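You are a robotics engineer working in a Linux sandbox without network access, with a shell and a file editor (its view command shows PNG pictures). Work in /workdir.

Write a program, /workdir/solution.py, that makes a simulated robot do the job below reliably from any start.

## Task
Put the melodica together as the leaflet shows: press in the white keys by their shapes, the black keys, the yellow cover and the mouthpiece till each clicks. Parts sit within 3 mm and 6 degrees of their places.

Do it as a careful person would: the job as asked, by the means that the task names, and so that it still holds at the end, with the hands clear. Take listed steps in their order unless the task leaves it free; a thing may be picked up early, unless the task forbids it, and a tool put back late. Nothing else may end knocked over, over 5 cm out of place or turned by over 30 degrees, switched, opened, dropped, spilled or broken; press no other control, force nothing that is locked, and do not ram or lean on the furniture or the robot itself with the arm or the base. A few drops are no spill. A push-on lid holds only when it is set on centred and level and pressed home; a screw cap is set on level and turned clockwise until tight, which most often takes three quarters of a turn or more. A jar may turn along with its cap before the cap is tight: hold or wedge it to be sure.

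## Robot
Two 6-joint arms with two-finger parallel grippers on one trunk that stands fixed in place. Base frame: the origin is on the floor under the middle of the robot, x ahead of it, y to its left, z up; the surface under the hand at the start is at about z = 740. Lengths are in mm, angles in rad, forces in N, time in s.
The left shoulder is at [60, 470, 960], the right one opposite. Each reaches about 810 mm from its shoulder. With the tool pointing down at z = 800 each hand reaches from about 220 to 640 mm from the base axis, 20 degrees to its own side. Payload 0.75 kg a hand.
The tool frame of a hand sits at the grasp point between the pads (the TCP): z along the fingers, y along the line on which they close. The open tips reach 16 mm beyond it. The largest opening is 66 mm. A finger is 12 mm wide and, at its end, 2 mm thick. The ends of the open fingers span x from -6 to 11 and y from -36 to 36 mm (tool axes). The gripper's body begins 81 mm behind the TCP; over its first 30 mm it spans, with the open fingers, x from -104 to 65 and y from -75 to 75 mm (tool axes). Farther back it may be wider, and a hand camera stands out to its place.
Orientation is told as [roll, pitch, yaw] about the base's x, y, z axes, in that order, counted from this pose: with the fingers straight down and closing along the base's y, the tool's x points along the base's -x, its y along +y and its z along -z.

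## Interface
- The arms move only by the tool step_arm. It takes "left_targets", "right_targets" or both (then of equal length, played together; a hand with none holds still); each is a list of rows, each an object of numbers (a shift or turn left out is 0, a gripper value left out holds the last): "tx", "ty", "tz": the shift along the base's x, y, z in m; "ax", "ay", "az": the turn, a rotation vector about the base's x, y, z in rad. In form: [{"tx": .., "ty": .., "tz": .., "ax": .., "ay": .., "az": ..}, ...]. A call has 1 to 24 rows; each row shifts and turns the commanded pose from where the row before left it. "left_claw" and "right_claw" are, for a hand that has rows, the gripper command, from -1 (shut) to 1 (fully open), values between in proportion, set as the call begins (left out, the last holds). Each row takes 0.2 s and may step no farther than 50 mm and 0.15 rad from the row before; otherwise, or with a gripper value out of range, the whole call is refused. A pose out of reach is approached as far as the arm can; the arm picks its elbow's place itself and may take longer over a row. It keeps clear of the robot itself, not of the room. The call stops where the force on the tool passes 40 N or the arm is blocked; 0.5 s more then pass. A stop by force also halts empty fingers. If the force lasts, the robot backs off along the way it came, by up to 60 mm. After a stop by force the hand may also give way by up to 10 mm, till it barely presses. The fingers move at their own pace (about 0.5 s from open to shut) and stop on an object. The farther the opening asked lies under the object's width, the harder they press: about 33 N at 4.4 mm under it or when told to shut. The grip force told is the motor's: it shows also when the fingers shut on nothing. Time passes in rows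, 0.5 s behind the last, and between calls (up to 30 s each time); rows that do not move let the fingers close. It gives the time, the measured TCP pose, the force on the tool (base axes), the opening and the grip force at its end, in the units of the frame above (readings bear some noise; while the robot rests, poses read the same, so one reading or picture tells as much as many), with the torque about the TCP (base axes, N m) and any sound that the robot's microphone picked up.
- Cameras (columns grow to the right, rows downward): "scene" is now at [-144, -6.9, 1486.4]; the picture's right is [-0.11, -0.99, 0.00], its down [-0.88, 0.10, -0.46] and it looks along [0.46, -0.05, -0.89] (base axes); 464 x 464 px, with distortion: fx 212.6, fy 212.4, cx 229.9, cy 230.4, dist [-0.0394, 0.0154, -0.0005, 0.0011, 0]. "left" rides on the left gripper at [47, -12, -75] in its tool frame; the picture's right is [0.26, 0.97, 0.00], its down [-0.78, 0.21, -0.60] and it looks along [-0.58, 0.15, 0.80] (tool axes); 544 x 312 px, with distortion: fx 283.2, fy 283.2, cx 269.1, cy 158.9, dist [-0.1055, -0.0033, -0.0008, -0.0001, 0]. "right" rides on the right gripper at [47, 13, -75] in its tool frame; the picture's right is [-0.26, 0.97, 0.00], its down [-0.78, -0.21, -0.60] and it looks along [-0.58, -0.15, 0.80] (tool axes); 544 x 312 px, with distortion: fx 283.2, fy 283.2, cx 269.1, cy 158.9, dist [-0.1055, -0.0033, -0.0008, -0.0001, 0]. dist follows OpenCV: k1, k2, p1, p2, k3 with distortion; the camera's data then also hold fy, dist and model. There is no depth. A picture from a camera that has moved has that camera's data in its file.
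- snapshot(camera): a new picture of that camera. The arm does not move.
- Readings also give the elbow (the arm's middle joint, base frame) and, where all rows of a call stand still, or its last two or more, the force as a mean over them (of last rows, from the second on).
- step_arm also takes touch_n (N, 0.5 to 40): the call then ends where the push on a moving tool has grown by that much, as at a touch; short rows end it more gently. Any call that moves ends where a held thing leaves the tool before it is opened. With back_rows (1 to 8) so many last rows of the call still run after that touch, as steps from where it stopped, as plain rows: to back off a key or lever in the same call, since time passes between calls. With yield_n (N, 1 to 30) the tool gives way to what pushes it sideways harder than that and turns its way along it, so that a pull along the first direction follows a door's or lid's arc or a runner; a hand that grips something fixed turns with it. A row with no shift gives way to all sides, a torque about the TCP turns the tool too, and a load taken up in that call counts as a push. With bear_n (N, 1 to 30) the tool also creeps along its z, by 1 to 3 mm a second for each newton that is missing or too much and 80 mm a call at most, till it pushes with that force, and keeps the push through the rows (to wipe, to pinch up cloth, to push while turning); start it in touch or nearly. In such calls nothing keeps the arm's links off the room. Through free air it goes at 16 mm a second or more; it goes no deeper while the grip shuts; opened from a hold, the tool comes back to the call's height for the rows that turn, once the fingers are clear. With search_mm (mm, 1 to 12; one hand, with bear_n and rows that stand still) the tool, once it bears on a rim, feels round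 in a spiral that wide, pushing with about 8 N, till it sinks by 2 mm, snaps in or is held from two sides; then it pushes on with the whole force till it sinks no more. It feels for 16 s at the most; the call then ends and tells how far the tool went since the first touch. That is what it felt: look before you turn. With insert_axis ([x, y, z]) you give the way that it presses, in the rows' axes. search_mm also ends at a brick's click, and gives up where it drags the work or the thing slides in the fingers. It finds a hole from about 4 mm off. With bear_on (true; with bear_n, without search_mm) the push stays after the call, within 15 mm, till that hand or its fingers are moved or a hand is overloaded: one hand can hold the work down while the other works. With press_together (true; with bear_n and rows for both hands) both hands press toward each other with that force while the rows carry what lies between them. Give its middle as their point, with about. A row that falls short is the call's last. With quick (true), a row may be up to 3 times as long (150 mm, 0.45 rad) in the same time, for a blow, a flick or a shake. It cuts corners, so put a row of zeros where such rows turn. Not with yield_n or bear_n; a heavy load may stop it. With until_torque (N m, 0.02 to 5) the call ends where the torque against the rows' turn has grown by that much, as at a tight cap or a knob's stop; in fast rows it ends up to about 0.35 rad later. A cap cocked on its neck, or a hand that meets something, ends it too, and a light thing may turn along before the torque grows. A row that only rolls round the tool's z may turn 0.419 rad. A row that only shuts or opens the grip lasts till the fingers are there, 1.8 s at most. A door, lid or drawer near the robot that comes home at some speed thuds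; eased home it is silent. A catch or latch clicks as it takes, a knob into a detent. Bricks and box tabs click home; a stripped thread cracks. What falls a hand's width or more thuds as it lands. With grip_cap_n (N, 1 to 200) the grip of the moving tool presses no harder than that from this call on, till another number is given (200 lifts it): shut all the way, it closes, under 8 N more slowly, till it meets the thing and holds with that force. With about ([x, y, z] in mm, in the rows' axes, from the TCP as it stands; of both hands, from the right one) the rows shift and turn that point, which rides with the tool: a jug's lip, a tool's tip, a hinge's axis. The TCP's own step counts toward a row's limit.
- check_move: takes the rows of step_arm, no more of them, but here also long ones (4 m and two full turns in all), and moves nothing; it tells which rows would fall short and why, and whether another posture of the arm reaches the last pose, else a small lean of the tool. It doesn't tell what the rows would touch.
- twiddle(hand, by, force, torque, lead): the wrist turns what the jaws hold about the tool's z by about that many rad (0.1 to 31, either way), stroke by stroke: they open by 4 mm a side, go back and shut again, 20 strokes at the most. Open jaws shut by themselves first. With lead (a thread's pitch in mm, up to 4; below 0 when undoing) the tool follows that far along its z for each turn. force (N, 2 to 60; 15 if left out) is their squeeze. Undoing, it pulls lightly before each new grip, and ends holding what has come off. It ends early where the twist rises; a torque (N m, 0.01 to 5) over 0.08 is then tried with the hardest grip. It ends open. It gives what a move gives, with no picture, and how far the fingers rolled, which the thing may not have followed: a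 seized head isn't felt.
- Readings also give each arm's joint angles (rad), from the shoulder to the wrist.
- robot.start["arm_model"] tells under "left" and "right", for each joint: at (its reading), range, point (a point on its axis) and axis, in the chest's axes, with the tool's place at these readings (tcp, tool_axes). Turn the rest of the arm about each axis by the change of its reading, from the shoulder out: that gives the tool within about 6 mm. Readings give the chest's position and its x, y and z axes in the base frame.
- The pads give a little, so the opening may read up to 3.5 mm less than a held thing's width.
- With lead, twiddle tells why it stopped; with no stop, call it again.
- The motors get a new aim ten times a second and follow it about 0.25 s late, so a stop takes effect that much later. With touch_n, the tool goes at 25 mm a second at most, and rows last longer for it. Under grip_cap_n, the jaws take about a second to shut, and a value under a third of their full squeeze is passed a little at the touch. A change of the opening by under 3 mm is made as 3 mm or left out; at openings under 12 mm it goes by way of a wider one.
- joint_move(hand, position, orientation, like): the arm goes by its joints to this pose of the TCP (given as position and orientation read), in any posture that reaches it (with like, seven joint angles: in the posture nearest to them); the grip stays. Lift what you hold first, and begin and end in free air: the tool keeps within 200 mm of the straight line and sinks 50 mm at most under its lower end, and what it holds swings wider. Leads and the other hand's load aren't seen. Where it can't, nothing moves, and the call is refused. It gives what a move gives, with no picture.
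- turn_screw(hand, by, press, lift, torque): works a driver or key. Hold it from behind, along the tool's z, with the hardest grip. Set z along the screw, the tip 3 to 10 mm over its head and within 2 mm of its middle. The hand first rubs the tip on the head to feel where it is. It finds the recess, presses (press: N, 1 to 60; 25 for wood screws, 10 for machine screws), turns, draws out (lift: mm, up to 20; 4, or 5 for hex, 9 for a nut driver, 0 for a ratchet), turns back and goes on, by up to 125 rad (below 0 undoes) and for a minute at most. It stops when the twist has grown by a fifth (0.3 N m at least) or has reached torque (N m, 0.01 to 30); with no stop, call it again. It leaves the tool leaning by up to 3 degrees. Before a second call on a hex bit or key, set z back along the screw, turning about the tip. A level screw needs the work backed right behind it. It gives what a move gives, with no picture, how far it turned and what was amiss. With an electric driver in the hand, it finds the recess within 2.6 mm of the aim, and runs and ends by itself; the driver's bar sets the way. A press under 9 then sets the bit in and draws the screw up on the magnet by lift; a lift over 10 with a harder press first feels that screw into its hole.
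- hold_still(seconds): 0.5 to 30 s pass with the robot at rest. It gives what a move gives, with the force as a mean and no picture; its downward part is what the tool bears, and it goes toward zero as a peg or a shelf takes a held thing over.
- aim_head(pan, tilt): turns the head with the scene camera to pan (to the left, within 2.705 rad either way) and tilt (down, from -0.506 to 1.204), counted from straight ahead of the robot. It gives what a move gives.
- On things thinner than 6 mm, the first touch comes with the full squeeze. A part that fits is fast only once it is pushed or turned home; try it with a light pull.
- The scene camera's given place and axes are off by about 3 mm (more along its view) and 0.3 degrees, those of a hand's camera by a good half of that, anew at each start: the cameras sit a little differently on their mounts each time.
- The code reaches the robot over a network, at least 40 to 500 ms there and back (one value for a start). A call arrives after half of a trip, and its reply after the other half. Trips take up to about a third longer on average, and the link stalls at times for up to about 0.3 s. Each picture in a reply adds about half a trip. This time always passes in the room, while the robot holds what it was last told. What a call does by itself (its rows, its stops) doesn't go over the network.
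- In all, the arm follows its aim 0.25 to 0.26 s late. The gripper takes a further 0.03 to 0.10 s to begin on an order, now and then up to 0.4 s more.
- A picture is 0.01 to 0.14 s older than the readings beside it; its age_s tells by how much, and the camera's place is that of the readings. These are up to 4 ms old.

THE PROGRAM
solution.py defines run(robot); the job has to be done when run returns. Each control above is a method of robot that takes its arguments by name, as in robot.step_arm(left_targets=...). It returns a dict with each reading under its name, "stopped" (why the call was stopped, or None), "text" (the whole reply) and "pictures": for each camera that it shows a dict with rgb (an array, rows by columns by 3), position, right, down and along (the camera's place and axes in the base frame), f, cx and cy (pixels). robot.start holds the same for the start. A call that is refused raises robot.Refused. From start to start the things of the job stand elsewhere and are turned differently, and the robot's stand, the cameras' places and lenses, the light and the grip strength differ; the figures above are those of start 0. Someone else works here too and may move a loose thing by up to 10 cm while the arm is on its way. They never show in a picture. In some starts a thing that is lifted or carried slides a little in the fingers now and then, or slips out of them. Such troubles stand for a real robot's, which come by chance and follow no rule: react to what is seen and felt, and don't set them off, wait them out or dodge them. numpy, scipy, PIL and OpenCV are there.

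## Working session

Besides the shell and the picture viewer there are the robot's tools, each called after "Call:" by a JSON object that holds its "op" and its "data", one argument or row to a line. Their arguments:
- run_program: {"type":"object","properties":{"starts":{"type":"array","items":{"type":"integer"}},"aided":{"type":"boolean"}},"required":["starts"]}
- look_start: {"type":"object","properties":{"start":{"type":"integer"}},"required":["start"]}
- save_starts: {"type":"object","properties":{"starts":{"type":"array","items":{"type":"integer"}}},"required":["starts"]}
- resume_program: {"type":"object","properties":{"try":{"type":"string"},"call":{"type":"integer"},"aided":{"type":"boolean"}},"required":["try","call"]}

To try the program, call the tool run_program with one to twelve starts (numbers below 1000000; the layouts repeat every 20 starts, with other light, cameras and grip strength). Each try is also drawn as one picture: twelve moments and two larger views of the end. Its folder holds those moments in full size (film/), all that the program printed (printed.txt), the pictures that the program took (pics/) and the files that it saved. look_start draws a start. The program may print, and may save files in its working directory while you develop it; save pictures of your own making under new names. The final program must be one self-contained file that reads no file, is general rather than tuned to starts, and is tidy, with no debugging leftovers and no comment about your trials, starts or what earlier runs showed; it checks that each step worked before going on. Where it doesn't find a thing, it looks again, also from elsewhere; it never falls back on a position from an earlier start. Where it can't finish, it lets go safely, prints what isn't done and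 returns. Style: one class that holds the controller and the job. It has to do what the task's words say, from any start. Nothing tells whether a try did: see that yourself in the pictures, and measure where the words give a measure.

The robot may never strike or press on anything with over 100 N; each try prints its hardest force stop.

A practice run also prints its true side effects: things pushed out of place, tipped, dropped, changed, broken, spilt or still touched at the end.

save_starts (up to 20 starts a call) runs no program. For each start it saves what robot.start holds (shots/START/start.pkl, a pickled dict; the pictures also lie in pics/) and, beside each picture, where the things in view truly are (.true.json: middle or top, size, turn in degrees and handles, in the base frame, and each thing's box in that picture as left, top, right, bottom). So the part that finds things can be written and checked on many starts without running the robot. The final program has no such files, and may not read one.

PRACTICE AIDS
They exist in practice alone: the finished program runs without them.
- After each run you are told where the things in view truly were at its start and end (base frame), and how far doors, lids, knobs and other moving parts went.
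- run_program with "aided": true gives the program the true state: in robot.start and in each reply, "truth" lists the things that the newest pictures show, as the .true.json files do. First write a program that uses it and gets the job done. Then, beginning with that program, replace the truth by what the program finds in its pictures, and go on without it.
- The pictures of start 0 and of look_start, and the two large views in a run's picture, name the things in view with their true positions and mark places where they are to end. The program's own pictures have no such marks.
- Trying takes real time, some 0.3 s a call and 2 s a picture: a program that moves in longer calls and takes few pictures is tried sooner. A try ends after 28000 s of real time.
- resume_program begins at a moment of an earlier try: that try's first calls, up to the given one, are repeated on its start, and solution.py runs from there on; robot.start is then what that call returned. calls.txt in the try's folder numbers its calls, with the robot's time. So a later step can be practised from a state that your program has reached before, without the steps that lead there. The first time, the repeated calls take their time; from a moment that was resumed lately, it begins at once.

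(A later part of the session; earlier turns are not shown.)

```bash
cd /workdir && cat exp4.py && cat tr.sh && cat summ.py && cat sh.py; ls runs | tail -20; df -h /workdir | tail -1
```

```text
from exp3 import *
import dev,os
dev.U=U
def fmt(a):
    if isinstance(a,(float,np.floating)): return '%.2f'%a
    if isinstance(a,np.ndarray): return '['+' '.join('%.1f'%x for x in a.ravel())+']'
    if isinstance(a,(list,tuple)): return '('+' '.join(map(fmt,a))+')'
    return str(a)
def state(s): return {k:v for k,v in vars(s).items() if k not in('robot','reading')}
class X(Assembler):
    def note(s,*a,pic=None,views=None):
        n=s.robot.n
        print('#%d t%.0f'%(n,s.reading['time_s']),*map(fmt,a),file=open('trace.txt','a'))
        if a[0]=='SETBACK': print('#%d k%d'%(n,len(s.seated)),a[1],file=open('setbacks.txt','a'))
        if pic:
            os.makedirs('d',exist_ok=True); names={id(v):k for k,v in SHAPES.items()}
            V=[Record(**vars(v)|dict(rgb=cv2.imencode('.png',v.rgb)[1],clear=cv2.imencode('.png',v.clear)[1])) for v in pic[0]]
            pickle.dump(dict(views=V,items=[(names.get(id(sh),'work'),p) for sh,p in pic[1]],k=len(s.seated),body=s.body,held={h:s.arms[h].held for h in HANDS},tools={h:s.tool(h) for h in HANDS}),open('d/%d.pkl'%n,'wb'))
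        if views: pickle.dump(dict(views=views,things=list(s.robot.things.values()),state=state(s),n=n),open('scan%s.pkl'%(n if s.seated or s.racks else ''),'wb'))
    def mark(s):
        os.makedirs('st',exist_ok=True); pickle.dump(state(s),open('st/%d.pkl'%s.robot.n,'wb')); s.note('MARK',len(s.seated),'cpu',time.process_time())
    def mount(s,kind,seat):
        s.mark(); Assembler.mount(s,kind,seat)
    def go_on(s,upto=19,tries=8):
        trouble=None
        for kind,seat in JOB[len(s.seated):upto]: trouble=trouble or s.persist(tries,s.mount,kind,seat)
        s.mark(); s.finish(trouble)
def resumed(robot,run,n):
    s=X.__new__(X); vars(s).update(pickle.load(open(f'/workdir/runs/{run}/st/{n}.pkl','rb'))); s.robot=Spy(robot); s.robot.n=n
    s.reading=robot.start
    for a in s.arms.values(): a.size=(312,544,3)
    if 'left_width' not in s.reading: s.reading=s.robot.hold_still(seconds=0.5)
    return s
def loadd(run,n):
    d=pickle.load(open(glob.glob(f'/workdir/runs/{run}/d/{n}.pkl')[0],'rb'))
    for v in d['views']: v.rgb=cv2.imdecode(v.rgb,-1); v.clear=cv2.imdecode(v.clear,-1)
    d['shapes']=[(assembled(d['k']) if k=='work' else SHAPES[k],p) for k,p in d['items']]
    return d
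def midway(robot,run,mark,n):
    s=resumed(robot,run,mark); d=loadd(run,n); s.body=d['body']; s.robot.n=n; s.reading=s.robot.hold_still(seconds=0.5)
    for h in HANDS: s.arms[h].held=d['held'][h]; s.arms[h].q=backward(h,s.read_tool(h)); s.forget_command(h)
    return s
def verdict(s):
    T=s.robot.snapshot(camera='scene').get('truth')
    if not T or not s.seated: return
    pickle.dump(T,open('end.pkl','wb'))
    T=[t for t in T if t['name'].endswith(('key','cover','mouthpiece'))]; B=np.array([t['centre'] for t in T])
    C=np.array([carry(s.body@p.pose,(SHAPES[p.kind].corners.min(0)+SHAPES[p.kind].corners.max(0))/2) for p in s.seated]); i=cKDTree(B).query(C)[1]
    E=(B[i]-C)@s.body[:3,:3]; E-=np.median(E,0)
    print('END',' '.join('%s%.0f,%.0f,%.0f/%d'%(p.kind[0],*e,T[j]['tilt']) for p,e,j in zip(s.seated,E,i) if abs(e).max()>1.3 or T[j]['tilt']>0 or p.kind in STANDS))
#!/bin/bash
# tr.sh RUN from to [exclude-regex]
grep -Ev "${4:-body | held | bodies }" /workdir/runs/$1/trace.txt | awk -F'[# ]' -v a=$2 -v b=$3 '$2>=a && $2<=b' | sed -E 's/ t[0-9]+ +/ /; s/-0\.0([] ])/0\1/g; s/\.0([] ])/\1/g; s/ None$//' | cut -c1-${W:-170}
import sys,re,glob
for r in sorted(glob.glob('/workdir/runs/%s*/trace.txt'%sys.argv[1]),key=lambda r:int(re.search(r'start(\d+)',r)[1])):
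    o=''
    for l in open(r):
        w=l.split(); t=w[2]
        if t=='MARK': o+=' |%s%s:'%(w[3],w[0] if len(sys.argv)>2 else '')
        elif t=='PICK': o+=w[3][0]
        elif t=='grip': o+='g'
        elif t=='line': o+='.'
        elif t=='push': o+=w[3]+('!' if w[4]!='0' else ',')
        elif t=='inspect': o+='(%.0f)'%float(w[5]) if float(w[3])>.55 else '(%.0f?%s)'%(float(w[5]),w[3])
        elif t=='SETBACK': o+='<%s %s>'%(w[0],' '.join(w[3:]).replace('the ',''))
        elif t=='UPSET': o+='^'
        elif t in('about','stock','nudge','slide','search','DROP','again'): o+='['+t+']'
    print(r.split('/')[-2],o.replace('(-0)','').replace('(0)','').replace('(-1)',''),l.split()[0],l.split()[1])
from exp4 import *
run=sys.argv[1]; ims=[];lab=[]; sc=float(os.environ.get('SC',1.5))
for n in sys.argv[2:]:
    d=loadd(run,n)
    for v in d['views']: ims.append(draw(v,[] if os.environ.get('RAW') else d['shapes'],sc)); lab.append(n+v.hand[0])
sheet(ims,'v/a.png',int(os.environ.get('C',2)),1,lab)
024_start0
025_start0
026_start0
027_start0
027_start1
027_start3
027_start7
028_start0
028_start11
028_start15
028_start7
029_start0
030_start12
030_start13
030_start16
030_start8
031_start19
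031_start28
031_start32
031_start36
/dev/vda        252G  6.5G   75G   9% /
```

```bash
cd /workdir && cat src/p5_controller.py
```

```text
# ---------------------------------------------------------------- the robot's own errors

# Shift and turn of the arm's foot, joint offsets, and the joints' give per N m.
ERROR_SPREAD = np.r_[5, 5, 0.7, np.array([0.4, 0.4, 0.1, 0.8, 0.7, 0.5, 2.5, 2.5, 2.5]) * DEG,
                     np.array([0.001, 0.03, 0.05, 0.2, 0.2, 0.001]) * DEG]
# Offset of the command, sag per N m, dead band, dead band per N m, and a local remainder.
DRIVE_MEAN = np.r_[np.zeros(6), np.array([0, -0.3, -4, 0, 0, 0, 2.5, 8, 6, 3.5, 3, 2.5, 0, 1.0, 0, 0, 0, 0]) / 1000,
                   np.zeros(6)]
DRIVE_SPREAD = np.r_[[4.0] * 3, [0.012] * 3,
                     np.array([0.01, 1, 3, 5, 5, 0.01, 1.5, 4, 3, 1, 1.5, 1, 0.01, 0.5, 0.5, 0.01, 0.01, 0.01]) / 1000,
                     [0.0015] * 6]
JITTER = np.r_[[0.5] * 3, [0.002] * 3]
# Pushing: the joints' stiffness in N mm per rad, the forces tried in turn, and one push's course.
JOINT_STIFFNESS = np.array([50, 265, 227, 78, 37, 10.4]) * 1000
FORCES = (7, 12, 17, 23, 30)
PULSE = (0.2, 0.4, 0.6, 1, 1, 1, 0.5, 0.15, 0)


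def true_tool(hand, errors, q):
    """Where the tool really is when the motors read q."""
    return untwist(errors[:6]) @ forward(hand, q + errors[6:12] + errors[12:] * weight_torque(q))[0]


def motor_angles(hand, errors, tool):
    """What the motors read when the tool really is at these poses."""
    q = backward(hand, inverse(untwist(errors[:6])) @ tool) - errors[6:12]
    return q - errors[12:] * weight_torque(q)


def step_between(a, b):
    """Shift and turn, in the base's axes, that lead from one pose to another."""
    return np.r_[b[:3, 3] - a[:3, 3], twist(b @ inverse(a))[3:]]


def jacobian(hand, q):
    tools = forward(hand, q + 1e-5 * np.vstack([np.zeros(6), np.eye(6)]))[0]
    return np.array([step_between(tools[0], tool) for tool in tools[1:]]).T / 1e-5


def drive_terms(q, way):
    """Rows that turn the drive model into each joint's lead of command over reading."""
    load = weight_torque(q)
    return np.hstack([np.diag(load), np.diag(way), np.diag(way * np.abs(load)), np.eye(6)])


def solve_least_squares(residual, start, spread, rounds=6):
    """Gauss-Newton with soft outlier weights, and a prior of the given spread about the start."""
    x = np.zeros(len(start))
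    for done in range(rounds):
        now = residual(start + x * spread)
        slopes = np.array([residual(start + (x + 1e-3 * axis) * spread) - now
                           for axis in np.eye(len(x))]).T / 1e-3
        weight = 1 / (1 + (now / 3) ** 2) if done > 1 else np.ones(len(now))
        x -= np.linalg.solve(slopes.T @ (slopes * weight[:, None]) + np.eye(len(x)),
                             slopes.T @ (weight * now) + x)
    return start + x * spread


REST = {hand: backward(hand, tool_pose((330, 400 * SIDE[hand], 940))) for hand in HANDS}


def effort_between(a, b):
    """About how far, in mm, some point of the arm moves from one posture to another."""
    return norm((a - b) * [520, 520, 400, 230, 230, 120], axis=-1)


class Assembler:
    """Drives both arms and puts the melodica together."""

    def __init__(self, robot):
        self.robot = robot
        self.reading = robot.start
        self.table = 740.0
        self.arms = {}
        for hand in HANDS:
            picture = robot.start["pictures"][hand]
            tool = self.read_tool(hand)
            mount = inverse(tool) @ camera_pose(picture)
            q = backward(hand, tool)
            self.arms[hand] = Record(
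                q=q, way=np.zeros(6), errors=np.zeros(len(ERROR_SPREAD)),
                command=forward(hand, q + drive_terms(q, np.zeros(6)) @ DRIVE_MEAN[6:])[0],
                drive=DRIVE_MEAN.copy(), drive_cover=np.diag(DRIVE_SPREAD ** 2),
                told_mount=mount, mount=mount, lens=lens_of(picture), size=picture["rgb"].shape, gain=np.ones(3),
                held=None, offers=None)
        self.clicks, self.attempts = 0, collections.Counter()
        self.body = self.home = self.mat = self.standing = None
        self.leaflet_solids = []
        self.body_astray, self.doubts = False, []
        self.racks, self.parts, self.seated, self.stands = [], [], [], {}
        self.fixtures = list(TRUNK)
        self.dice = np.random.default_rng(0)

    # ------------------------------------------------------------ readings

    def read_tool(self, hand):
        return tool_pose(self.reading[hand + "_position"], self.reading[hand + "_orientation"])

    def tool(self, hand):
        return true_tool(hand, self.arms[hand].errors, self.arms[hand].q)

    def joints_for(self, hand, tool):
        return motor_angles(hand, self.arms[hand].errors, tool)

    def opening(self, hand):
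        return self.reading[hand + "_width"]

    def look(self, hand):
        """A picture from a hand's camera, with the fingers masked and the camera's true pose."""
        arm = self.arms[hand]
        picture = self.robot.snapshot(camera=hand)["pictures"][hand]
        arm.q = backward(hand, camera_pose(picture) @ inverse(arm.told_mount))
        tool = self.tool(hand)
        view = view_of(picture, arm.gain, arm.lens, tool @ arm.mount,
                       [placed(one, tool) for one in finger_solids(self.opening(hand))]
                       + [placed(one, self.tool(OTHER[hand])) for one in hand_solids(OTHER[hand], self.opening(OTHER[hand]))])
        view.hand, view.tool, view.q, view.opening = hand, tool, arm.q, self.opening(hand)
        return view

    def blank_view(self, hand):
        """A view without a picture, to try out what a hand's camera would see past its open fingers."""
        arm = self.arms[hand]
        return view_of({"rgb": np.zeros(arm.size)}, 1, arm.lens, arm.mount, finger_solids(FULL_OPENING))

    def overview(self, picture=None):
        """A picture from the scene camera, with the robot masked."""
        picture = picture or self.robot.snapshot(camera="scene")["pictures"]["scene"]
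        return view_of(picture, balance([picture["rgb"]]), lens_of(picture), camera_pose(picture),
                       TRUNK + self.leaflet_solids + self.arm_obstacles("left") + self.arm_obstacles("right"))

    # ------------------------------------------------------------ driving

    def send(self, commands, **options):
        """Take the hands' commanded poses through these poses, one a row."""
        rows = {}
        for hand, poses in commands.items():
            steps = [step_between(a, b) for a, b in zip([self.arms[hand].command, *poses], poses)]
            rows[hand + "_targets"] = [
                dict(zip(("tx", "ty", "tz", "ax", "ay", "az"), map(float, step / [1e3, 1e3, 1e3, 1, 1, 1])))
                for step in steps]
        self.reading = self.robot.step_arm(**rows, **options)
        self.clicks += any(line.startswith("heard") and ("snap" in line or "click" in line)
                           for line in self.reading["text"].splitlines())
        for hand, poses in commands.items():
            self.arms[hand].command, self.arms[hand].q = poses[-1], backward(hand, self.read_tool(hand))
        upset = HANDS if self.reading["stopped"] else commands if "short by" in self.reading["text"] else ()
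        for hand in upset:
            self.forget_command(hand)
        if upset: self.note("UPSET", self.reading["stopped"])
        for hand, arm in self.arms.items():
            if arm.held and self.opening(hand) < 4:
                arm.held = None
                self.doubts.append(self.tool(hand)[:3, 3])
                raise Setback("the part slipped out of the fingers")
        return not upset

    def forget_command(self, hand):
        """The robot has moved the commanded pose by itself: start again from the reading."""
        arm = self.arms[hand]
        arm.way = np.zeros(6)
        arm.command = self.command_for(hand, arm.q, arm.way)
        arm.drive_cover[:6, :6] += np.diag(DRIVE_SPREAD[:6] ** 2)

    def command_for(self, hand, q, way):
        """The commanded pose that brings joints, moving this way, to rest at q."""
        return forward(hand, q + drive_terms(q, way) @ self.arms[hand].drive[6:])[0]

    def learn_drive(self, hand, way, travel, doubt):
        """Kalman update of sag and friction from the joints that have just slid to rest."""
        arm = self.arms[hand]
        keep = np.r_[np.ones(24), [np.exp(-travel / 0.3)] * 6]
        arm.drive *= keep
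        arm.drive_cover = arm.drive_cover * np.outer(keep, keep) + np.diag(DRIVE_SPREAD ** 2 * (1.0002 - keep ** 2))
        slid = np.abs(way) > 0.99
        rows = np.hstack([np.linalg.inv(jacobian(hand, arm.q)), drive_terms(arm.q, way)])[slid]
        jitter = rows[:, :6] * JITTER
        surprise = (backward(hand, arm.command) - arm.q)[slid] - rows @ arm.drive
        spread = rows @ arm.drive_cover @ rows.T + jitter @ jitter.T + np.eye(len(rows)) * (0.0012 * doubt) ** 2
        gain = arm.drive_cover @ rows.T @ np.linalg.inv(spread)
        limit = 3 * np.sqrt(np.diag(spread))
        arm.drive += gain @ np.clip(surprise, -limit, limit)
        arm.drive_cover -= gain @ rows @ arm.drive_cover
        arm.command = pose(arm.command[:3, 3] - arm.drive[:3],
                           pose(turn=-arm.drive[3:6])[:3, :3] @ arm.command[:3, :3])
        arm.drive[:6] = 0

    def follow(self, paths, rest=1, free=True, **options):
        """Move the joints through paths, one point a row, making up for sag and friction."""
        count = max(len(path) for path in paths.values()) + rest
        commands, starts, runs = {}, {}, {}
        for hand, path in paths.items():
            arm = self.arms[hand]
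            starts[hand], runs[hand], commands[hand] = arm.q, np.zeros(6), []
            for before, q in zip([arm.q, *path], path):
                runs[hand] = np.where(runs[hand] * (q - before) >= 0, runs[hand], 0) + q - before
                arm.way = np.clip(runs[hand] / 0.0015, -1, 1)
                commands[hand].append(self.command_for(hand, q, arm.way))
            commands[hand] += commands[hand][-1:] * (count - len(path))
        commands = self.within_row_limits(commands, 2.9 if options.get("quick") else 1.0)
        count = len(next(iter(commands.values())))
        for rows in np.array_split(np.arange(count), (count + 23) // 24):
            if not self.send({hand: [poses[i] for i in rows] for hand, poses in commands.items()}, **options):
                return False
        if free:
            for hand in paths:
                moved, way = self.arms[hand].q - starts[hand], self.arms[hand].way
                way = np.where((np.abs(way) < 0.99) & (np.abs(moved) > 0.003) & (np.abs(moved) < 0.02), np.sign(moved), way)
                self.learn_drive(hand, way, norm(moved), 4.0 if options.get("quick") else 1.0)
        return True

    def within_row_limits(self, commands, scale):
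        """The same commands, with rows that are too long cut up."""
        result = {hand: [self.arms[hand].command] for hand in commands}
        for poses in zip(*commands.values()):
            gaps = [apart(result[hand][-1], p) for hand, p in zip(commands, poses)]
            pieces = int(max(max(shift / 49, turn / 0.147) for shift, turn in gaps) / scale) + 1
            for hand, p in zip(commands, poses):
                last = result[hand][-1]
                result[hand] += [blend(last, p, (k + 1) / pieces) for k in range(pieces)]
        return {hand: poses[1:] for hand, poses in result.items()}

    def line(self, hand, goal, pace):
        """Joint path that takes the tool straight to a pose, pace mm a row."""
        start = self.tool(hand)
        shift, turn = apart(start, goal)
        count = int(max(shift, 300 * turn) / pace) + 1
        return self.joints_for(hand, np.array([blend(start, goal, (k + 1) / count) for k in range(count)]))

    def straight(self, hand, goal, pace=12.0, **options):
        return self.follow({hand: self.line(hand, goal, pace)}, **options)

    def timed(self, hand, corners, speed):
        """Rows along a polyline of joint angles, eased in and out."""
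        fine = np.vstack([corners[:1]] + [np.linspace(a, b, 21)[1:] for a, b in zip(corners, corners[1:])])
        tools = forward(hand, fine)[0]
        gaps = np.array([apart(a, b) for a, b in zip(tools, tools[1:])])
        effort = np.maximum((gaps / [45, 0.14]).max(1), np.abs(np.diff(fine, axis=0)).max(1) / 0.16)
        done = np.r_[0, np.cumsum(effort + 1e-9)] / speed
        count = int(done[-1]) + 3
        pace = np.minimum(np.minimum(np.arange(1, count + 1) / 2, np.arange(count, 0, -1) ** 2 / 7), 1)
        marks = np.cumsum(pace) / pace.sum() * done[-1]
        return np.array([np.interp(marks, done, column) for column in fine.T]).T

    def grip(self, hand, opening, rows=2, **options):
        claw = float(np.clip(2 * opening / FULL_OPENING - 1, -1, 1))
        return self.send({hand: [self.arms[hand].command] * rows}, **{hand + "_claw": claw}, **options)

    # ------------------------------------------------------------ paths

    def true_joints(self, hand, q):
        return q + self.arms[hand].errors[6:12]

    def arm_obstacles(self, hand, q=None):
        """An arm, with what it holds, as solids."""
        arm = self.arms[hand]
        q = arm.q if q is None else q
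        solids = [placed(one, untwist(arm.errors[:6]))
                  for one in arm_solids(hand, self.true_joints(hand, q), self.opening(hand))]
        return solids + self.load_solids(hand, true_tool(hand, arm.errors, q))

    def load_solids(self, hand, tool):
        held = self.arms[hand].held
        return [placed(one, tool @ held.pose) for one in SHAPES[held.kind].solids] if held else []

    def clutter(self):
        """The layer over the table in which all the low things lie."""
        return [box((0, 1200), (-1000, 1000), (600, self.table + 46))]

    def arm_room(self, hand, q, solids, most=30.0, opening=None):
        """How near the arm and its load come to the solids, or the hand to its forearm."""
        arm = self.arms[hand]
        q = self.true_joints(hand, np.reshape(q, (-1, 6)))
        tools, elbows, wrists = forward(hand, q)
        points = np.vstack(hand_points(hand, round(self.opening(hand) if opening is None else opening, -1), False))
        if arm.held:
            points = np.vstack([points, carry(arm.held.pose, SHAPES[arm.held.kind].points[::8])])
        forearms = np.tile(np.eye(4), (len(q), 1, 1))
        forearms[:, :3, 2], forearms[:, :3, 3] = unit(wrists - elbows), elbows
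        axis = np.outer(np.linspace(0, FOREARM, 11), UP)
        wrist_bend = np.tile(np.eye(4), (len(q), 1, 1))
        wrist_bend[:, :3, :3] = rotations(1, q[:, 4]) @ rotations(2, q[:, 5])
        wrist_bend = pose((0, 0, FOREARM)) @ wrist_bend @ pose((0, 0, HAND_LENGTH))
        return np.minimum.reduce([
            room(untwist(arm.errors[:6]) @ tools, points, solids, most),
            room(forearms, axis, solids, most + FOREARM_RADIUS) - FOREARM_RADIUS,
            room(wrist_bend, points[norm(points[:, :2], axis=1) > 60], [FOREARM_SOLID], most) + 10])

    def route(self, hand, goal, margin=22.0):
        """A short polyline of joint angles that leads to the goal clear of everything."""
        start = self.arms[hand].q
        groups = [self.fixtures + self.arm_obstacles(OTHER[hand]), self.clutter()]
        ends = [self.arm_room(hand, [start, goal], solids) for solids in groups]
        known = {}

        def clear(i, j):
            if (i, j) not in known:
                q = np.linspace(nodes[i], nodes[j], int(effort_between(nodes[i], nodes[j]) / 14) + 3)
                away = np.array([effort_between(q, start), effort_between(q, goal)]).T
                known[i, j] = all(
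                    (self.arm_room(hand, q[part], solids) >= np.minimum((end - 2 + 0.1 * away[part]).min(1), margin)).all()
                    for part in (np.s_[2::5], np.s_[:]) for solids, end in zip(groups, ends))
            return known[i, j]

        nodes = np.array([start, goal])
        if clear(0, 1):
            return nodes
        tools = forward(hand, np.linspace(start, goal, 5))[0]
        for count in (0, 6, 12):
            shifts = self.dice.uniform((-120, -40, 0), (60, 200, 160), (count, 3)) * self.dice.random((count, 1)) \
                * [1, SIDE[hand], 1]
            shifts = np.vstack([np.outer((30, 70), UP), shifts])
            between = np.vstack([backward(hand, shifted(tools, shift)) for shift in shifts]
                                + [backward(hand, tools @ pose((0, 0, -60))), *np.linspace([start, goal], REST[hand], 5)[1:]])
            between = between[joint_room(between) > 0.02]
            between = between[self.arm_room(hand, between, groups[0] + groups[1]) > margin]
            nodes, known = np.vstack([start, goal, between]), {(0, 1): False}
            lengths = effort_between(nodes[:, None], nodes[None]) + 40
            for _ in range(400):
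                total, before = dijkstra(lengths, indices=0, return_predecessors=True)
                if np.isinf(total[1]):
                    break
                path = [1]
                while path[0]:
                    path.insert(0, before[path[0]])
                blocked = next((pair for pair in zip(path, path[1:]) if not clear(*pair)), None)
                if blocked is None:
                    return nodes[path]
                lengths[blocked] = 0
        return None

    def travel(self, hand, tool):
        """Take a hand to a pose through free air; the other hand, if empty, makes way for it."""
        goal, other = self.joints_for(hand, tool), OTHER[hand]
        if joint_room(goal) <= 0:
            raise Setback("the %s hand does not reach there" % hand)
        idle = not self.arms[other].held and effort_between(self.arms[other].q, REST[other]) > 20
        if idle and self.arm_room(hand, goal, self.arm_obstacles(other))[0] < 20:
            self.make_way(other, self.arm_obstacles(hand, goal))
        corners = self.route(hand, goal)
        if corners is None and idle:
            self.drive(other, self.route(other, REST[other]))
            corners = self.route(hand, goal)
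        self.drive(hand, corners)

    def drive(self, hand, corners):
        if corners is None:
            raise Setback("there is no way for the %s hand" % hand)
        if not self.follow({hand: self.timed(hand, corners, 1.1 if self.arms[hand].held else 1.6)}, quick=True):
            raise Setback("the %s hand was stopped on its way" % hand)

    def make_way(self, hand, solids):
        """Draw a hand back toward its resting place till it is well clear of the solids."""
        stops = np.linspace(self.arms[hand].q, REST[hand], 6)[1:]
        solids = solids + self.arm_obstacles(OTHER[hand])
        free = (self.arm_room(hand, stops, solids, 70) > 60) & (self.arm_room(hand, stops, self.fixtures + self.clutter()) > 22)
        self.drive(hand, self.route(hand, stops[free][0] if free.any() else REST[hand]))

    def park(self, hand):
        if effort_between(self.arms[hand].q, REST[hand]) > 20:
            self.travel(hand, true_tool(hand, self.arms[hand].errors, REST[hand]))

    def downward(self, count, lean):
        """So many random poses whose z points down, leaning by up to lean."""
        heading, spin = self.dice.uniform(-np.pi, np.pi, (2, count))
        return leaning(heading, lean * np.sqrt(self.dice.random(count)), spin)

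    def viewpoints(self, hand, targets, distances, lean, most=250, solids=()):
        """Free tool poses whose camera looks down on one of the targets, leaning by up to lean."""
        count = 12 * most
        cameras = self.downward(count, lean)
        cameras[:, :3, 3] = (self.dice.choice(np.reshape(targets, (-1, 3)), count)
                             - cameras[:, :3, :3] @ [0, -0.2, 1] * self.dice.uniform(*distances, (count, 1)))
        tools = cameras @ inverse(self.arms[hand].mount)
        tools = tools[joint_room(self.joints_for(hand, tools)) > 0.1][:most]
        solids = [*self.fixtures, *self.clutter(), *solids]
        return tools[self.arm_room(hand, self.joints_for(hand, tools), solids) > 22]

    def tour(self, hand, tools):
        """Pictures from those of the tool poses that can be reached, the nearest one first."""
        views, tools = [], list(tools)
        while tools:
            efforts = effort_between(self.joints_for(hand, np.array(tools)), self.arms[hand].q)
            with contextlib.suppress(Setback):
                self.travel(hand, tools.pop(efforts.argmin()))
                views.append(self.look(hand))
        if not views:
            raise Setback("the %s camera cannot get there" % hand)
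        return views

    # ------------------------------------------------------------ calibration

    def fit_mount(self, hand, views):
        """Where the camera sits on the hand, from the outline of its own fingers."""
        arm = self.arms[hand]
        fingers = inverse(arm.told_mount)
        prior = stiffness(2.5, 0.4)
        shapes = [shape_of(finger_blades(view.opening), 2.5, DARK) for view in views]
        for reach in (22, 16, 10, 6, 3, 2, 2):
            information, pull = prior.copy(), -prior @ twist(arm.told_mount @ fingers)
            for view, shape in zip(views, shapes):
                bare = Record(rgb=view.rgb, lens=arm.lens, pose=np.eye(4), clear=np.full_like(view.clear, 255))
                found = edge_equations(bare, shape, fingers, reach)
                trust = found.weight * (found.edges.points[:, 2] > -28) / len(views) * 8 \
                    / (1 + (found.offset / (0.4 * reach)) ** 2) ** 2
                information += found.rows.T @ (found.rows * trust[:, None])
                pull += found.rows.T @ (trust * found.offset)
            fingers = fingers @ untwist(np.linalg.solve(information, pull))
        arm.mount = inverse(fingers)

    def fit_lens(self, hand, matches):
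        """Focal length and centre of a hand's camera, from its pictures of the holes."""
        arm = self.arms[hand]

        def residual(change):
            lens = arm.lens + np.r_[change[0], change, np.zeros(4)]
            gaps = []
            for match in matches:
                match.relative, match.information = fit_points(lens, match.relative, match.points, match.pixels)
                gaps.append((project(lens, carry(match.relative, match.points)) - match.pixels).ravel())
            return np.concatenate(gaps) / 0.2

        change = solve_least_squares(residual, np.zeros(3), np.full(3, 1.5), 3)
        residual(change)
        arm.lens = arm.lens + np.r_[change[0], change, np.zeros(4)]

    def fit_arms(self, matches):
        """Both arms' errors and the body's pose, from how the cameras saw the hole plate."""
        size = len(ERROR_SPREAD)
        whiten = {hand: [np.linalg.cholesky(np.linalg.inv(
            0.04 * np.linalg.inv(match.information) + np.linalg.inv(stiffness(0.2, 0.05)))).T
            for match in matches[hand]] for hand in HANDS}

        def residual(x):
            body, gaps = flat_pose(*x[-4:]), []
            for k, hand in enumerate(HANDS):
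                errors, nudge = np.split(x[k * (size + 6):(k + 1) * (size + 6)], [size])
                cameras = true_tool(hand, errors, np.array([match.q for match in matches[hand]])) \
                    @ untwist(nudge) @ self.arms[hand].mount
                gaps += [w @ twist(inverse(camera @ match.relative) @ body)
                         for w, camera, match in zip(whiten[hand], cameras, matches[hand])]
            return np.concatenate(gaps)

        spread = np.r_[np.tile(np.r_[ERROR_SPREAD, [0.4] * 3, [0.15 * DEG] * 3], 2), 10, 10, 0.5, 0.1]
        start = np.r_[np.zeros(len(spread) - 4), self.body[:3, 3], yaw_of(self.body)]
        x = solve_least_squares(residual, start, spread)
        self.note("arms", norm(residual(x).reshape(-1, 6), axis=1), np.abs((x - start) / spread)[:-4].max())
        if (norm(residual(x).reshape(-1, 6), axis=1) > 9).sum() > 1 or np.abs((x - start) / spread)[:-4].max() > 4.5:
            raise Setback("the pictures of the body do not agree")
        for k, hand in enumerate(HANDS):
            arm = self.arms[hand]
            arm.errors, nudge = np.split(x[k * (size + 6):(k + 1) * (size + 6)], [size])
            arm.mount = untwist(nudge) @ arm.mount
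        self.body = self.home = flat_pose(*x[-4:])
        self.table = x[-2]

    def calibrate(self):
        """Show the hole plate to each hand's camera from all round, and fit cameras and arms to it.

        The hands take two turns each, so that it shows if the body is moved meanwhile.
        """
        self.survey()
        views = {hand: [] for hand in HANDS}
        for (count, opening), hand in itertools.product(((8, FULL_OPENING), (2, 25)), HANDS):
            self.grip(hand, FULL_OPENING, 1)
            tools = self.viewpoints(hand, carry(self.body, PLATE_Z * UP), (170, 330), 0.75)
            views[hand] += self.tour(hand, tools[far_apart(self.joints_for(hand, tools) * [3, 2, 1.5, 1, 1, 0.6], count)])
            if opening < FULL_OPENING:
                self.grip(hand, opening, 3)
                views[hand].append(self.look(hand))
            self.park(hand)
        spots = {hand: [dark_spots(view) for view in views[hand]] for hand in HANDS}
        options = []
        for body in (self.body, self.body @ pose(turn=np.pi * UP)):
            matches = {hand: [match for match in map(functools.partial(match_holes, body=body, slack=60),
                                                     views[hand], spots[hand]) if match] for hand in HANDS}
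            options.append((min(map(len, matches.values())), body, matches))
        count, body, matches = max(options, key=lambda option: option[0])
        self.note("holes", [o[0] for o in options], [[len(m.pixels) for m in ms] for ms in matches.values()])
        if count < 6:
            raise Setback("the body's holes were not made out")
        self.body = body
        for hand in HANDS:
            self.fit_lens(hand, matches[hand])
            self.fit_mount(hand, views[hand] + 2 * views[hand][-1:])
            self.arms[hand].gain *= balance([view.rgb for view in views[hand]])
        self.fit_arms(matches)
```

```bash
cd /workdir && python summ.py 031 x && python summ.py 028; W=200 ./tr.sh 031_start28 1660 1760 xxxx
```

```text
031_start19 [stock] |0#125:Lgg..12,(9)12!(1) |1#180:M<#185 part is not where it was> |1#185:[about]Mgg[DROP]<#231 part slipped out of fingers> |1#231:[about][search]Mggg..7,12! |2#329:Rg..7,12! |3#361:Lgg..7,12,12,(9)12! |4#424:Mg[DROP]<#440 part slipped out of fingers> |4#440:[about][search]Mgg.......7,12! |5#526:Mg...7,12! |6#562:Rg..7,12! |7#593:Lg[DROP]<#609 part slipped out of fingers> |7#609:[about][search]Lg....7,12,(5)12,17! |8#688:Mg...7,12! |9#719:Rg..12,(7)12,17! |10#757:bg[DROP]<#771 part slipped out of fingers> |10#771:[about][search]bg..7,12,(3)12! |11#845:bg.............7,12! |12#896:bg....12,17! |13#926:bg[DROP]<#940 part slipped out of fingers> |13#940:[about][search]bgg..7,12,(6)12!(1) |14#1033:bgg..7,(5)12!(1) |15#1093:bgg..7,12,(7)12!(1) |16#1154:[nudge]g<#1166 fingers missed part> |16#1166:[about]<#1179 no black key is within reach> |16#1179:[search][stock]<#1265 no black key is within reach> |16#1265:[search][stock]<#1354 no black key is within reach> |16#1354:[search][stock]<#1440 no black key is within reach>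 |16#1440:[search][stock]<#1523 no black key is within reach> |16#1523:[search][stock]<#1609 no black key is within reach> |16#1609: #1609 t2480
031_start28 [stock] |0#127:Lgg..7,12,12,(7)12! |1#189:Mgg[DROP]<#217 part slipped out of fingers> |1#217:[about][search]Mgg..7,12! |2#301:Rg.7,12! |3#333:Lgg..7,12,12,(7)12! |4#392:Mg[DROP]<#408 part slipped out of fingers> |4#408:[about][search]Mgg..7,12! |5#491:Mg...7,12! |6#524:Rg...7,12! |7#555:[nudge]g[about]Lggg[DROP]<#633 part slipped out of fingers> |7#633:[about][search]Lggg....7,12,(8?0.52)12! |8#744:Mg..7,12! |9#774:Rg.7,12,(6)12! |10#812:bg[DROP]<#826 part slipped out of fingers> |10#826:[about][search]bg..12!(1) |11#888:bg......7,12,(3)12!(1) |12#940:bgg....7,(4)12! |13#1006:bgg[DROP]<#1039 part slipped out of fingers> |13#1039:[about][search]bgg........................<#1142 part did not find its seat> |13#1143:[about][search]bg......7,(5)12! |14#1233:bgg....7,(4)12! |15#1294:[slide][again]bggg...7,(4)12! |16#1385:[nudge]g[about]bgg[DROP]<#1447 part slipped out of fingers> |16#1447:[about][search][stock]<#1549 no black key is within reach> |16#1549:[search]bg.....7,12,17,(3)12! |17#1616:cg....7,12,......7,12,17,(3)12,17!(1) |18#1675:mg..7,12,7,12,^17,^23,^30!(-0?0.21)<#1720 part did not stay in its seat> |18#1720:[about]mg<#1747 body is not where it was> |18#1748:<#1757 body was not found> |18#1757:<#1758 body was not found> |18#1758:<#1759 body was not found> |18#1759:<#1760 body was not found> |18#1760:<#1761 body was not found> |18#1761: #1761 t2498
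031_start32 [stock] |0#124:Lgg.7,(6)12! |1#178:Mg..7,12! |2#210:Rg[DROP]<#226 part slipped out of fingers> |2#226:[about][search]Rg..12! |3#287:Lg........................<#337 part did not find its seat> |3#338:gg........................<#418 part did not find its seat> |3#419:[about][search][nudge]g[about]Lg..7,(6)12! |4#527:Mg..........7,12! |5#570:Mg[DROP]<#584 part slipped out of fingers> |5#584:[about][search]Mggg.7,12! |6#683:Rg<#694 fingers missed part> |6#694:[about]Rg..7,12! |7#739:Lggg...7,(4)12! |8#813:Mg[DROP]<#828 part slipped out of fingers> |8#828:[about][search]Mggg..7,....7,...12,17,<#943 body is not where it was> |8#943:[again](11?0.41)<#959 part did not stay in its seat> |8#959:[about][search]Mggg..7,12! |9#1056:Rgg<#1089 part is not where it was> |9#1089:<#1096 part is not where it was> |9#1096:[about]Rgg..12,(8)12,17! |10#1168:bg..7,(4)12!(2) |11#1209:bg[DROP]<#1224 part slipped out of fingers> |11#1224:[about][search]bgg.7,12! |12#1317:bg..7,12,(6)12! |13#1361:bgg........7,12,(4)12! |14#1431:bgg[DROP]<#1461 part slipped out of fingers> |14#1461:[about][search]bgg..12,(4)12!(1) |15#1551:bgg..7,12,(3)12! |16#1607:[search][stock]<#1694 no black key is within reach> |16#1694:[search][stock]<#1779 no black key is within reach> |16#1779:[search][stock]<#1865 no black key is within reach> |16#1865:[search][stock]<#1952 no black key is within reach> |16#1952:[search][stock]<#2037 no black key is within reach> |16#2037:[search][stock]<#2124 no black key is within reach> |16#2124:[search][stock]<#2211 no black key is within reach> |16#2211: #2211 t3501
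031_start36 [stock] |0#125:Lg[DROP]<#139 part slipped out of fingers> |0#139:[about][search]Lg...7,12,12,(8)12! |1#217:Mg....7,12! |2#251:Rg.....7,12,17! |3#286:Lg[DROP]<#300 part slipped out of fingers> |3#300:[about][search]Lgg..7,(5)12! |4#397:Mg....7,12,17,(4)12! |5#444:Mgg................7,12,(4)12! |6#533:Rgg[DROP]<#565 part slipped out of fingers> |6#565:[about][search]Rg<#611 fingers missed part> |6#611:[about][search]Rgg....7,12! |7#694:Lgg<#720 there is no way for right hand> |7#720:<#720 there is no way for right hand> |7#720:[about][search]Lg.......7,12,12,(9)12! |8#808:Mgg..7,(4)12,17,23! |9#869:[search][stock]<#956 no white key is within reach> |9#956:[search]Rgg[DROP]<#1006 part slipped out of fingers> |9#1006:[about]Rgg<#1052 part is not where it was> |9#1052:g..12,(7)12! |10#1096:bgg...7,(2)12! |11#1155:bgg...7,(4)12! |12#1211:bg[DROP]<#1227 part slipped out of fingers> |12#1227:[about][search]bggg...7,(4)12! |13#1335:bgg.....7,(4)12! |14#1402:[nudge]g[about]bgg...7,(5)12! |15#1486:[nudge]g[about]bggg[DROP]<#1562 part slipped out of fingers> |15#1562:[about][search]bggg........................<#1693 part did not find its seat> |15#1694:[about]bgg<#1745 part is not where it was> |15#1745:g<#1767 part is not where it was> |15#1767:[about][search][nudge]g<#1816 fingers missed part> |15#1816:[about][search]bgg<#1883 part is not where it was> |15#1883:[about][search]bgg.....7,(5)12,17!(1) |16#1988:[search][stock]<#2075 no black key is within reach> |16#2075:[search][stock]<#2163 no black key is within reach> |16#2163:[search][stock]b<#2258 part is not where it was> |16#2258:[about][search][stock]<#2353 no black key is within reach> |16#2353:[search][stock]<#2442 no black key is within reach> |16#2442:[search][stock]<#2526 no black key is within reach> |16#2526:[search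][stock]<#2610 no black key is within reach> |16#2610: #2610 t5115
028_start0 [stock] |0:Lg..7,12,12,(7)12! |1:Mg..7,12! |2:Rg..7,12! |3:Lg...............7,12,(6)12! |4:Mg......7,12! |5:Mg.......7,12! |6:Rg...7,12! |7:Lg.......7,12,(6)12! |8:Mggg..12! |9:Rg..12,(6)12! |10:bg...7,(5)12! |11:bg..7,(4)12!(1) |12:bgg..........7,(5)12! |13:bgg..7,(5)12! |14:bgg..7,(3)12! |15:[nudge]g[about]bgg......7,(5)12! |16:[nudge]g[about]bgg...7,12,(4)12! |17:cg....7,12,.....7,12,........7,.......7,<#1084 part did not find its seat> |17:...7,12,.7,......12,17!(2) |18:[slide]mg..7,12,7,12,^17,^23! |19: #1187 t1514
028_start7 [stock] |0:Lgg..........7,12,....12,17,(6)12! |1:Mgg..12! |2:Rgg..7,(4)12!(1) |3:Lgg.......7,12,(6)12,17! |4:Mg.....7,12! |5:Mg..7,12! |6:Rg....7,12!(1) |7:Lg...7,12,(5)12,17! |8:Mg.7,12! |9:Rg..7,12,12,(6)12! |10:bg..12,(1)12! |11:bg..7,12,(2)12!(2) |12:bgg..7,(5)12! |13:bgg..7,(5)12! |14:[slide]bgg.........7,12,(2)12! |15:bgg..7,(5)12! |16:[nudge]g<#929 fingers missed part> |16:[about][nudge]g[about]bgg..7,(4)12! |17:cg...7,.....7,12,17,......7,...7,(2)12,17!(2) |18:mg..7,12,7,12,^17,^23,^30,(2)g7,12! |19: #1171 t1766
028_start11 [stock] |0:Lg..7,(5)12! |1:Mg..7,12! |2:Rg...7,12! |3:Lg..7,(5)12! |4:Mg..7,12! |5:[slide]Mg..7,12! |6:Rg....7,12! |7:Lg....7,12,(5)12! |8:[slide]Mg...7,12! |9:Rgg........7,(6)12! |10:bgg..7,(4)12! |11:bgg..7,(4)12! |12:bgg..12,17! |13:bgg..7,(4)12!(1) |14:bgg........7,12! |15:bgg....7,12,17,(2)12! |16:[nudge]g[about]bgg...7,12!(1) |17:[slide]cg..12,17!(1) |18:[slide]<#1011 body was not made out> |18:mgg.7,12,7,12,^17! |19: #1067 t1432
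028_start15 [stock] |0:Lgg..7,12,(6)12! |1:Mgg....7,12! |2:Rgg..7,12! |3:Lgg..7,12,(6)12! |4:Mgg..7,12! |5:Mgg...7,12! |6:[slide]Rg..7,12! |7:Lg.7,12,12,(7)12! |8:Mg..12! |9:Rg..12,(5)12! |10:bg........7,12!(2) |11:bg.....7,12! |12:bg..7,(5)12! |13:bg..7,12!(1) |14:bgg..7,(3)12!(1) |15:[nudge]g[about]bgg...7,12! |16:[stock]bg..7,(4)12! |17:cg......7,12,12!(1) |18:[slide]mg..7,12,7,12,^17! |19: #1075 t1624
#1660 body 0.84 [0.2 -0.5 0 -0.1 0 -0.2]
#1660 bodies ((0.80 201) (0.87 692)) [-0.4 0.3 0.1 -0.1 0 0]
#1660 held right 0.80 226 11.63 [-0.3 0 -0.1 0.1 0.3 -0.1]
#1660 off [5.3 4.1] 0.68 [-0.5 0.2 4.7 0 0.3 0.1]
#1664 body 0.66 [0.5 -4.4 -0.2 0 0 0.2]
#1664 bodies ((0.56 487) (0.71 1198)) [-0.4 -0.1 -0.1 0.1 0 0.1]
#1664 inspect 0.75 277 2.64 0.41 [0.1 0.2 1.9 0 -0.3 -0.1]
#1669 push 12 0 [0 -1 -0.4]
#1670 push 17 1 [0.3 -1.4 -1.4]
#1675 body 0.61 [0.4 -0.6 -0.2 0 -0.1 -0.2]
#1675 bodies ((0.64 677) (0.62 905)) [-0.5 -0.6 -0.2 0 0 -0.1]
#1675 inspect 0.79 304 0.58 0.63 [0.1 0.4 0.6 0 0 -0.1]
#1675 MARK 18 cpu 215.72
#1675 PICK mouthpiece left [327.7 212.2 755.8] [0 0 1] 1.31 ([-39 0 -3] [0 0 -1])
#1678 take left 0.96 92 17.94 [-0.4 0.5 -0.1 -0.1 -0.1 -0.1]
#1681 take left 0.96 182 35.50 [-0.2 0.5 -0.3 -0.3 -0.1 -0.1]
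#1686 grip [0.8 -0.2 0.2 0.2 0 -0.3] 15.20 16
#1688 held left 0.92 52 17.58 [-0.3 0 0 0 0.3 0.2]
#1688 CHAIN left 0.73 ([-40.1 0 -3.2] [0 0 -1])
#1693 body 0.73 [0 0.9 0.1 0 0 0.2]
#1693 bodies ((0.72 182) (0.74 530)) [0.6 0.6 0.5 0 0 0]
#1693 held left 0.77 129 22.57 [0 0 0.2 0 0 0]
#1693 off [23.3 23.3] 46.21 [-23.3 0.6 46.2 -0.3 0.3 0]
#1696 body 0.73 [0.2 0.5 0.2 0.1 0 0]
#1696 bodies ((0.72 69) (0.74 529)) [0.9 0.2 0.5 0 0.1 -0.1]
#1696 held left 0.78 134 20.33 [0 0 0.1 0 -0.4 0.1]
#1696 off [21.8 21.8] 1.54 [-21.8 -0.5 1.4 -0.1 -0.3 -0.1]
#1700 line 21.83 1.54 19.50
#1701 line 19.09 0.91 13.59
#1704 body 0.76 [0.5 -0.7 0.1 0 0.1 -0.2]
#1704 bodies ((0.74 68) (0.77 298)) [0.1 -0.1 -0.1 0 0 0]
#1704 held left 0.92 43 11.70 [-0.1 0 -0.1 0 0.2 -0.1]
#1704 off [12.4 12.4] 0.88 [-12.4 -0.3 -0.8 -0.1 0.2 0.2]
#1705 push 7 0 [4.7 -0.4 -1.2] [-2.2 2 -0.1]
#1706 push 12 0 [6.2 1.7 -1.8] [-2.5 2.5 0]
#1708 body 0.75 [-2.4 1.8 -0.2 0 0 0.5]
#1708 bodies ((0.69 73) (0.76 297)) [0.4 0.1 -0.2 0 0 0]
#1708 held left 0.96 38 15.75 [0.2 0 -0.1 0 -2.3 0]
#1708 off [4.4 4.4] 1.08 [-4.4 0.7 -0.3 0.2 -2.2 -0.5]
#1709 push 7 0 [0.2 2.6 -0.1] [0.1 3.2 -0.3]
#1710 push 12 0 [-0.1 3.4 -0.3] [-0.5 3.9 -0.3]
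#1711 UPSET stopped in row 6 (left hand): the force on the tool passed its limit at 40 N (the readings are from after the stop); the commanded pose is now the measured one
#1711 push 17 0 [0.5 6.2 -0.5] [-1.6 6.9 0.1] stopped in row 6 (left hand): the force on the tool passed its limit at 40 N (the readings are from after the stop); the commanded pose is now the measure
#1712 UPSET stopped in row 5 (right hand): the force on the tool passed its limit at 40 N (the readings are from after the stop); the commanded pose is now the measured one
#1712 push 23 0 [1.3 8.7 -0.9] [-2.7 8.2 0.3] stopped in row 5 (right hand): the force on the tool passed its limit at 40 N (the readings are from after the stop); the commanded pose is now the measur
#1713 UPSET stopped in row 6 (left hand): the arm was blocked; the commanded pose is now the measured one
#1713 push 30 1 [3.4 8.4 -0.7] [-7.7 8 0.8] stopped in row 6 (left hand): the arm was blocked; the commanded pose is now the measured one
#1720 body 0.54 [-6.8 4.6 -0.1 0 0 0.4]
#1720 bodies ((0.54 289) (0.54 970)) [0.6 0.2 0.5 0 0 0]
#1720 inspect 0.21 104 -0.25 0.11 [0.3 0 0 0 -0.2 0.2]
#1720 SETBACK the part did not stay in its seat
#1720 MARK 18 cpu 221.96
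#1732 about [439.7 119.9 754.8] (mouthpiece [445.9 136.5 759] 0.94)
#1732 PICK mouthpiece left [445.9 136.5 759] [0 -0.1 1] 1.15 ([-25 0 -3] [0.5 0 -0.9])
#1735 take left 0.98 75 13.50 [0.8 0 -0.5 0.1 0.1 0.1]
#1738 take left 0.97 152 26.89 [0.7 0 -0.8 0.3 0.2 0]
#1741 grip [-0.3 -0.6 0.4 -0.2 -0.1 -0.2] 17.00 16
#1743 held left 0.88 28 11.17 [-0.8 0 0.8 -0.2 7.4 -0.4]
#1743 CHAIN left 0.70 ([-25.6 0 -3] [0.6 0 -0.8])
#1747 body 0.25 [3.6 2.1 0.7 0 0 0.2]
#1747 bodies ((0.17 220) (0.30 460)) [-0.2 -0.1 -0.1 0 0 0]
#1747 SETBACK the body is not where it was
#1748 MARK 18 cpu 228.12
#1757 SETBACK the body was not found
#1757 MARK 18 cpu 230.20
#1758 SETBACK the body was not found
#1758 MARK 18 cpu 230.25
#1759 SETBACK the body was not found
#1759 MARK 18 cpu 230.29
#1760 SETBACK the body was not found
#1760 MARK 18 cpu 230.34
```

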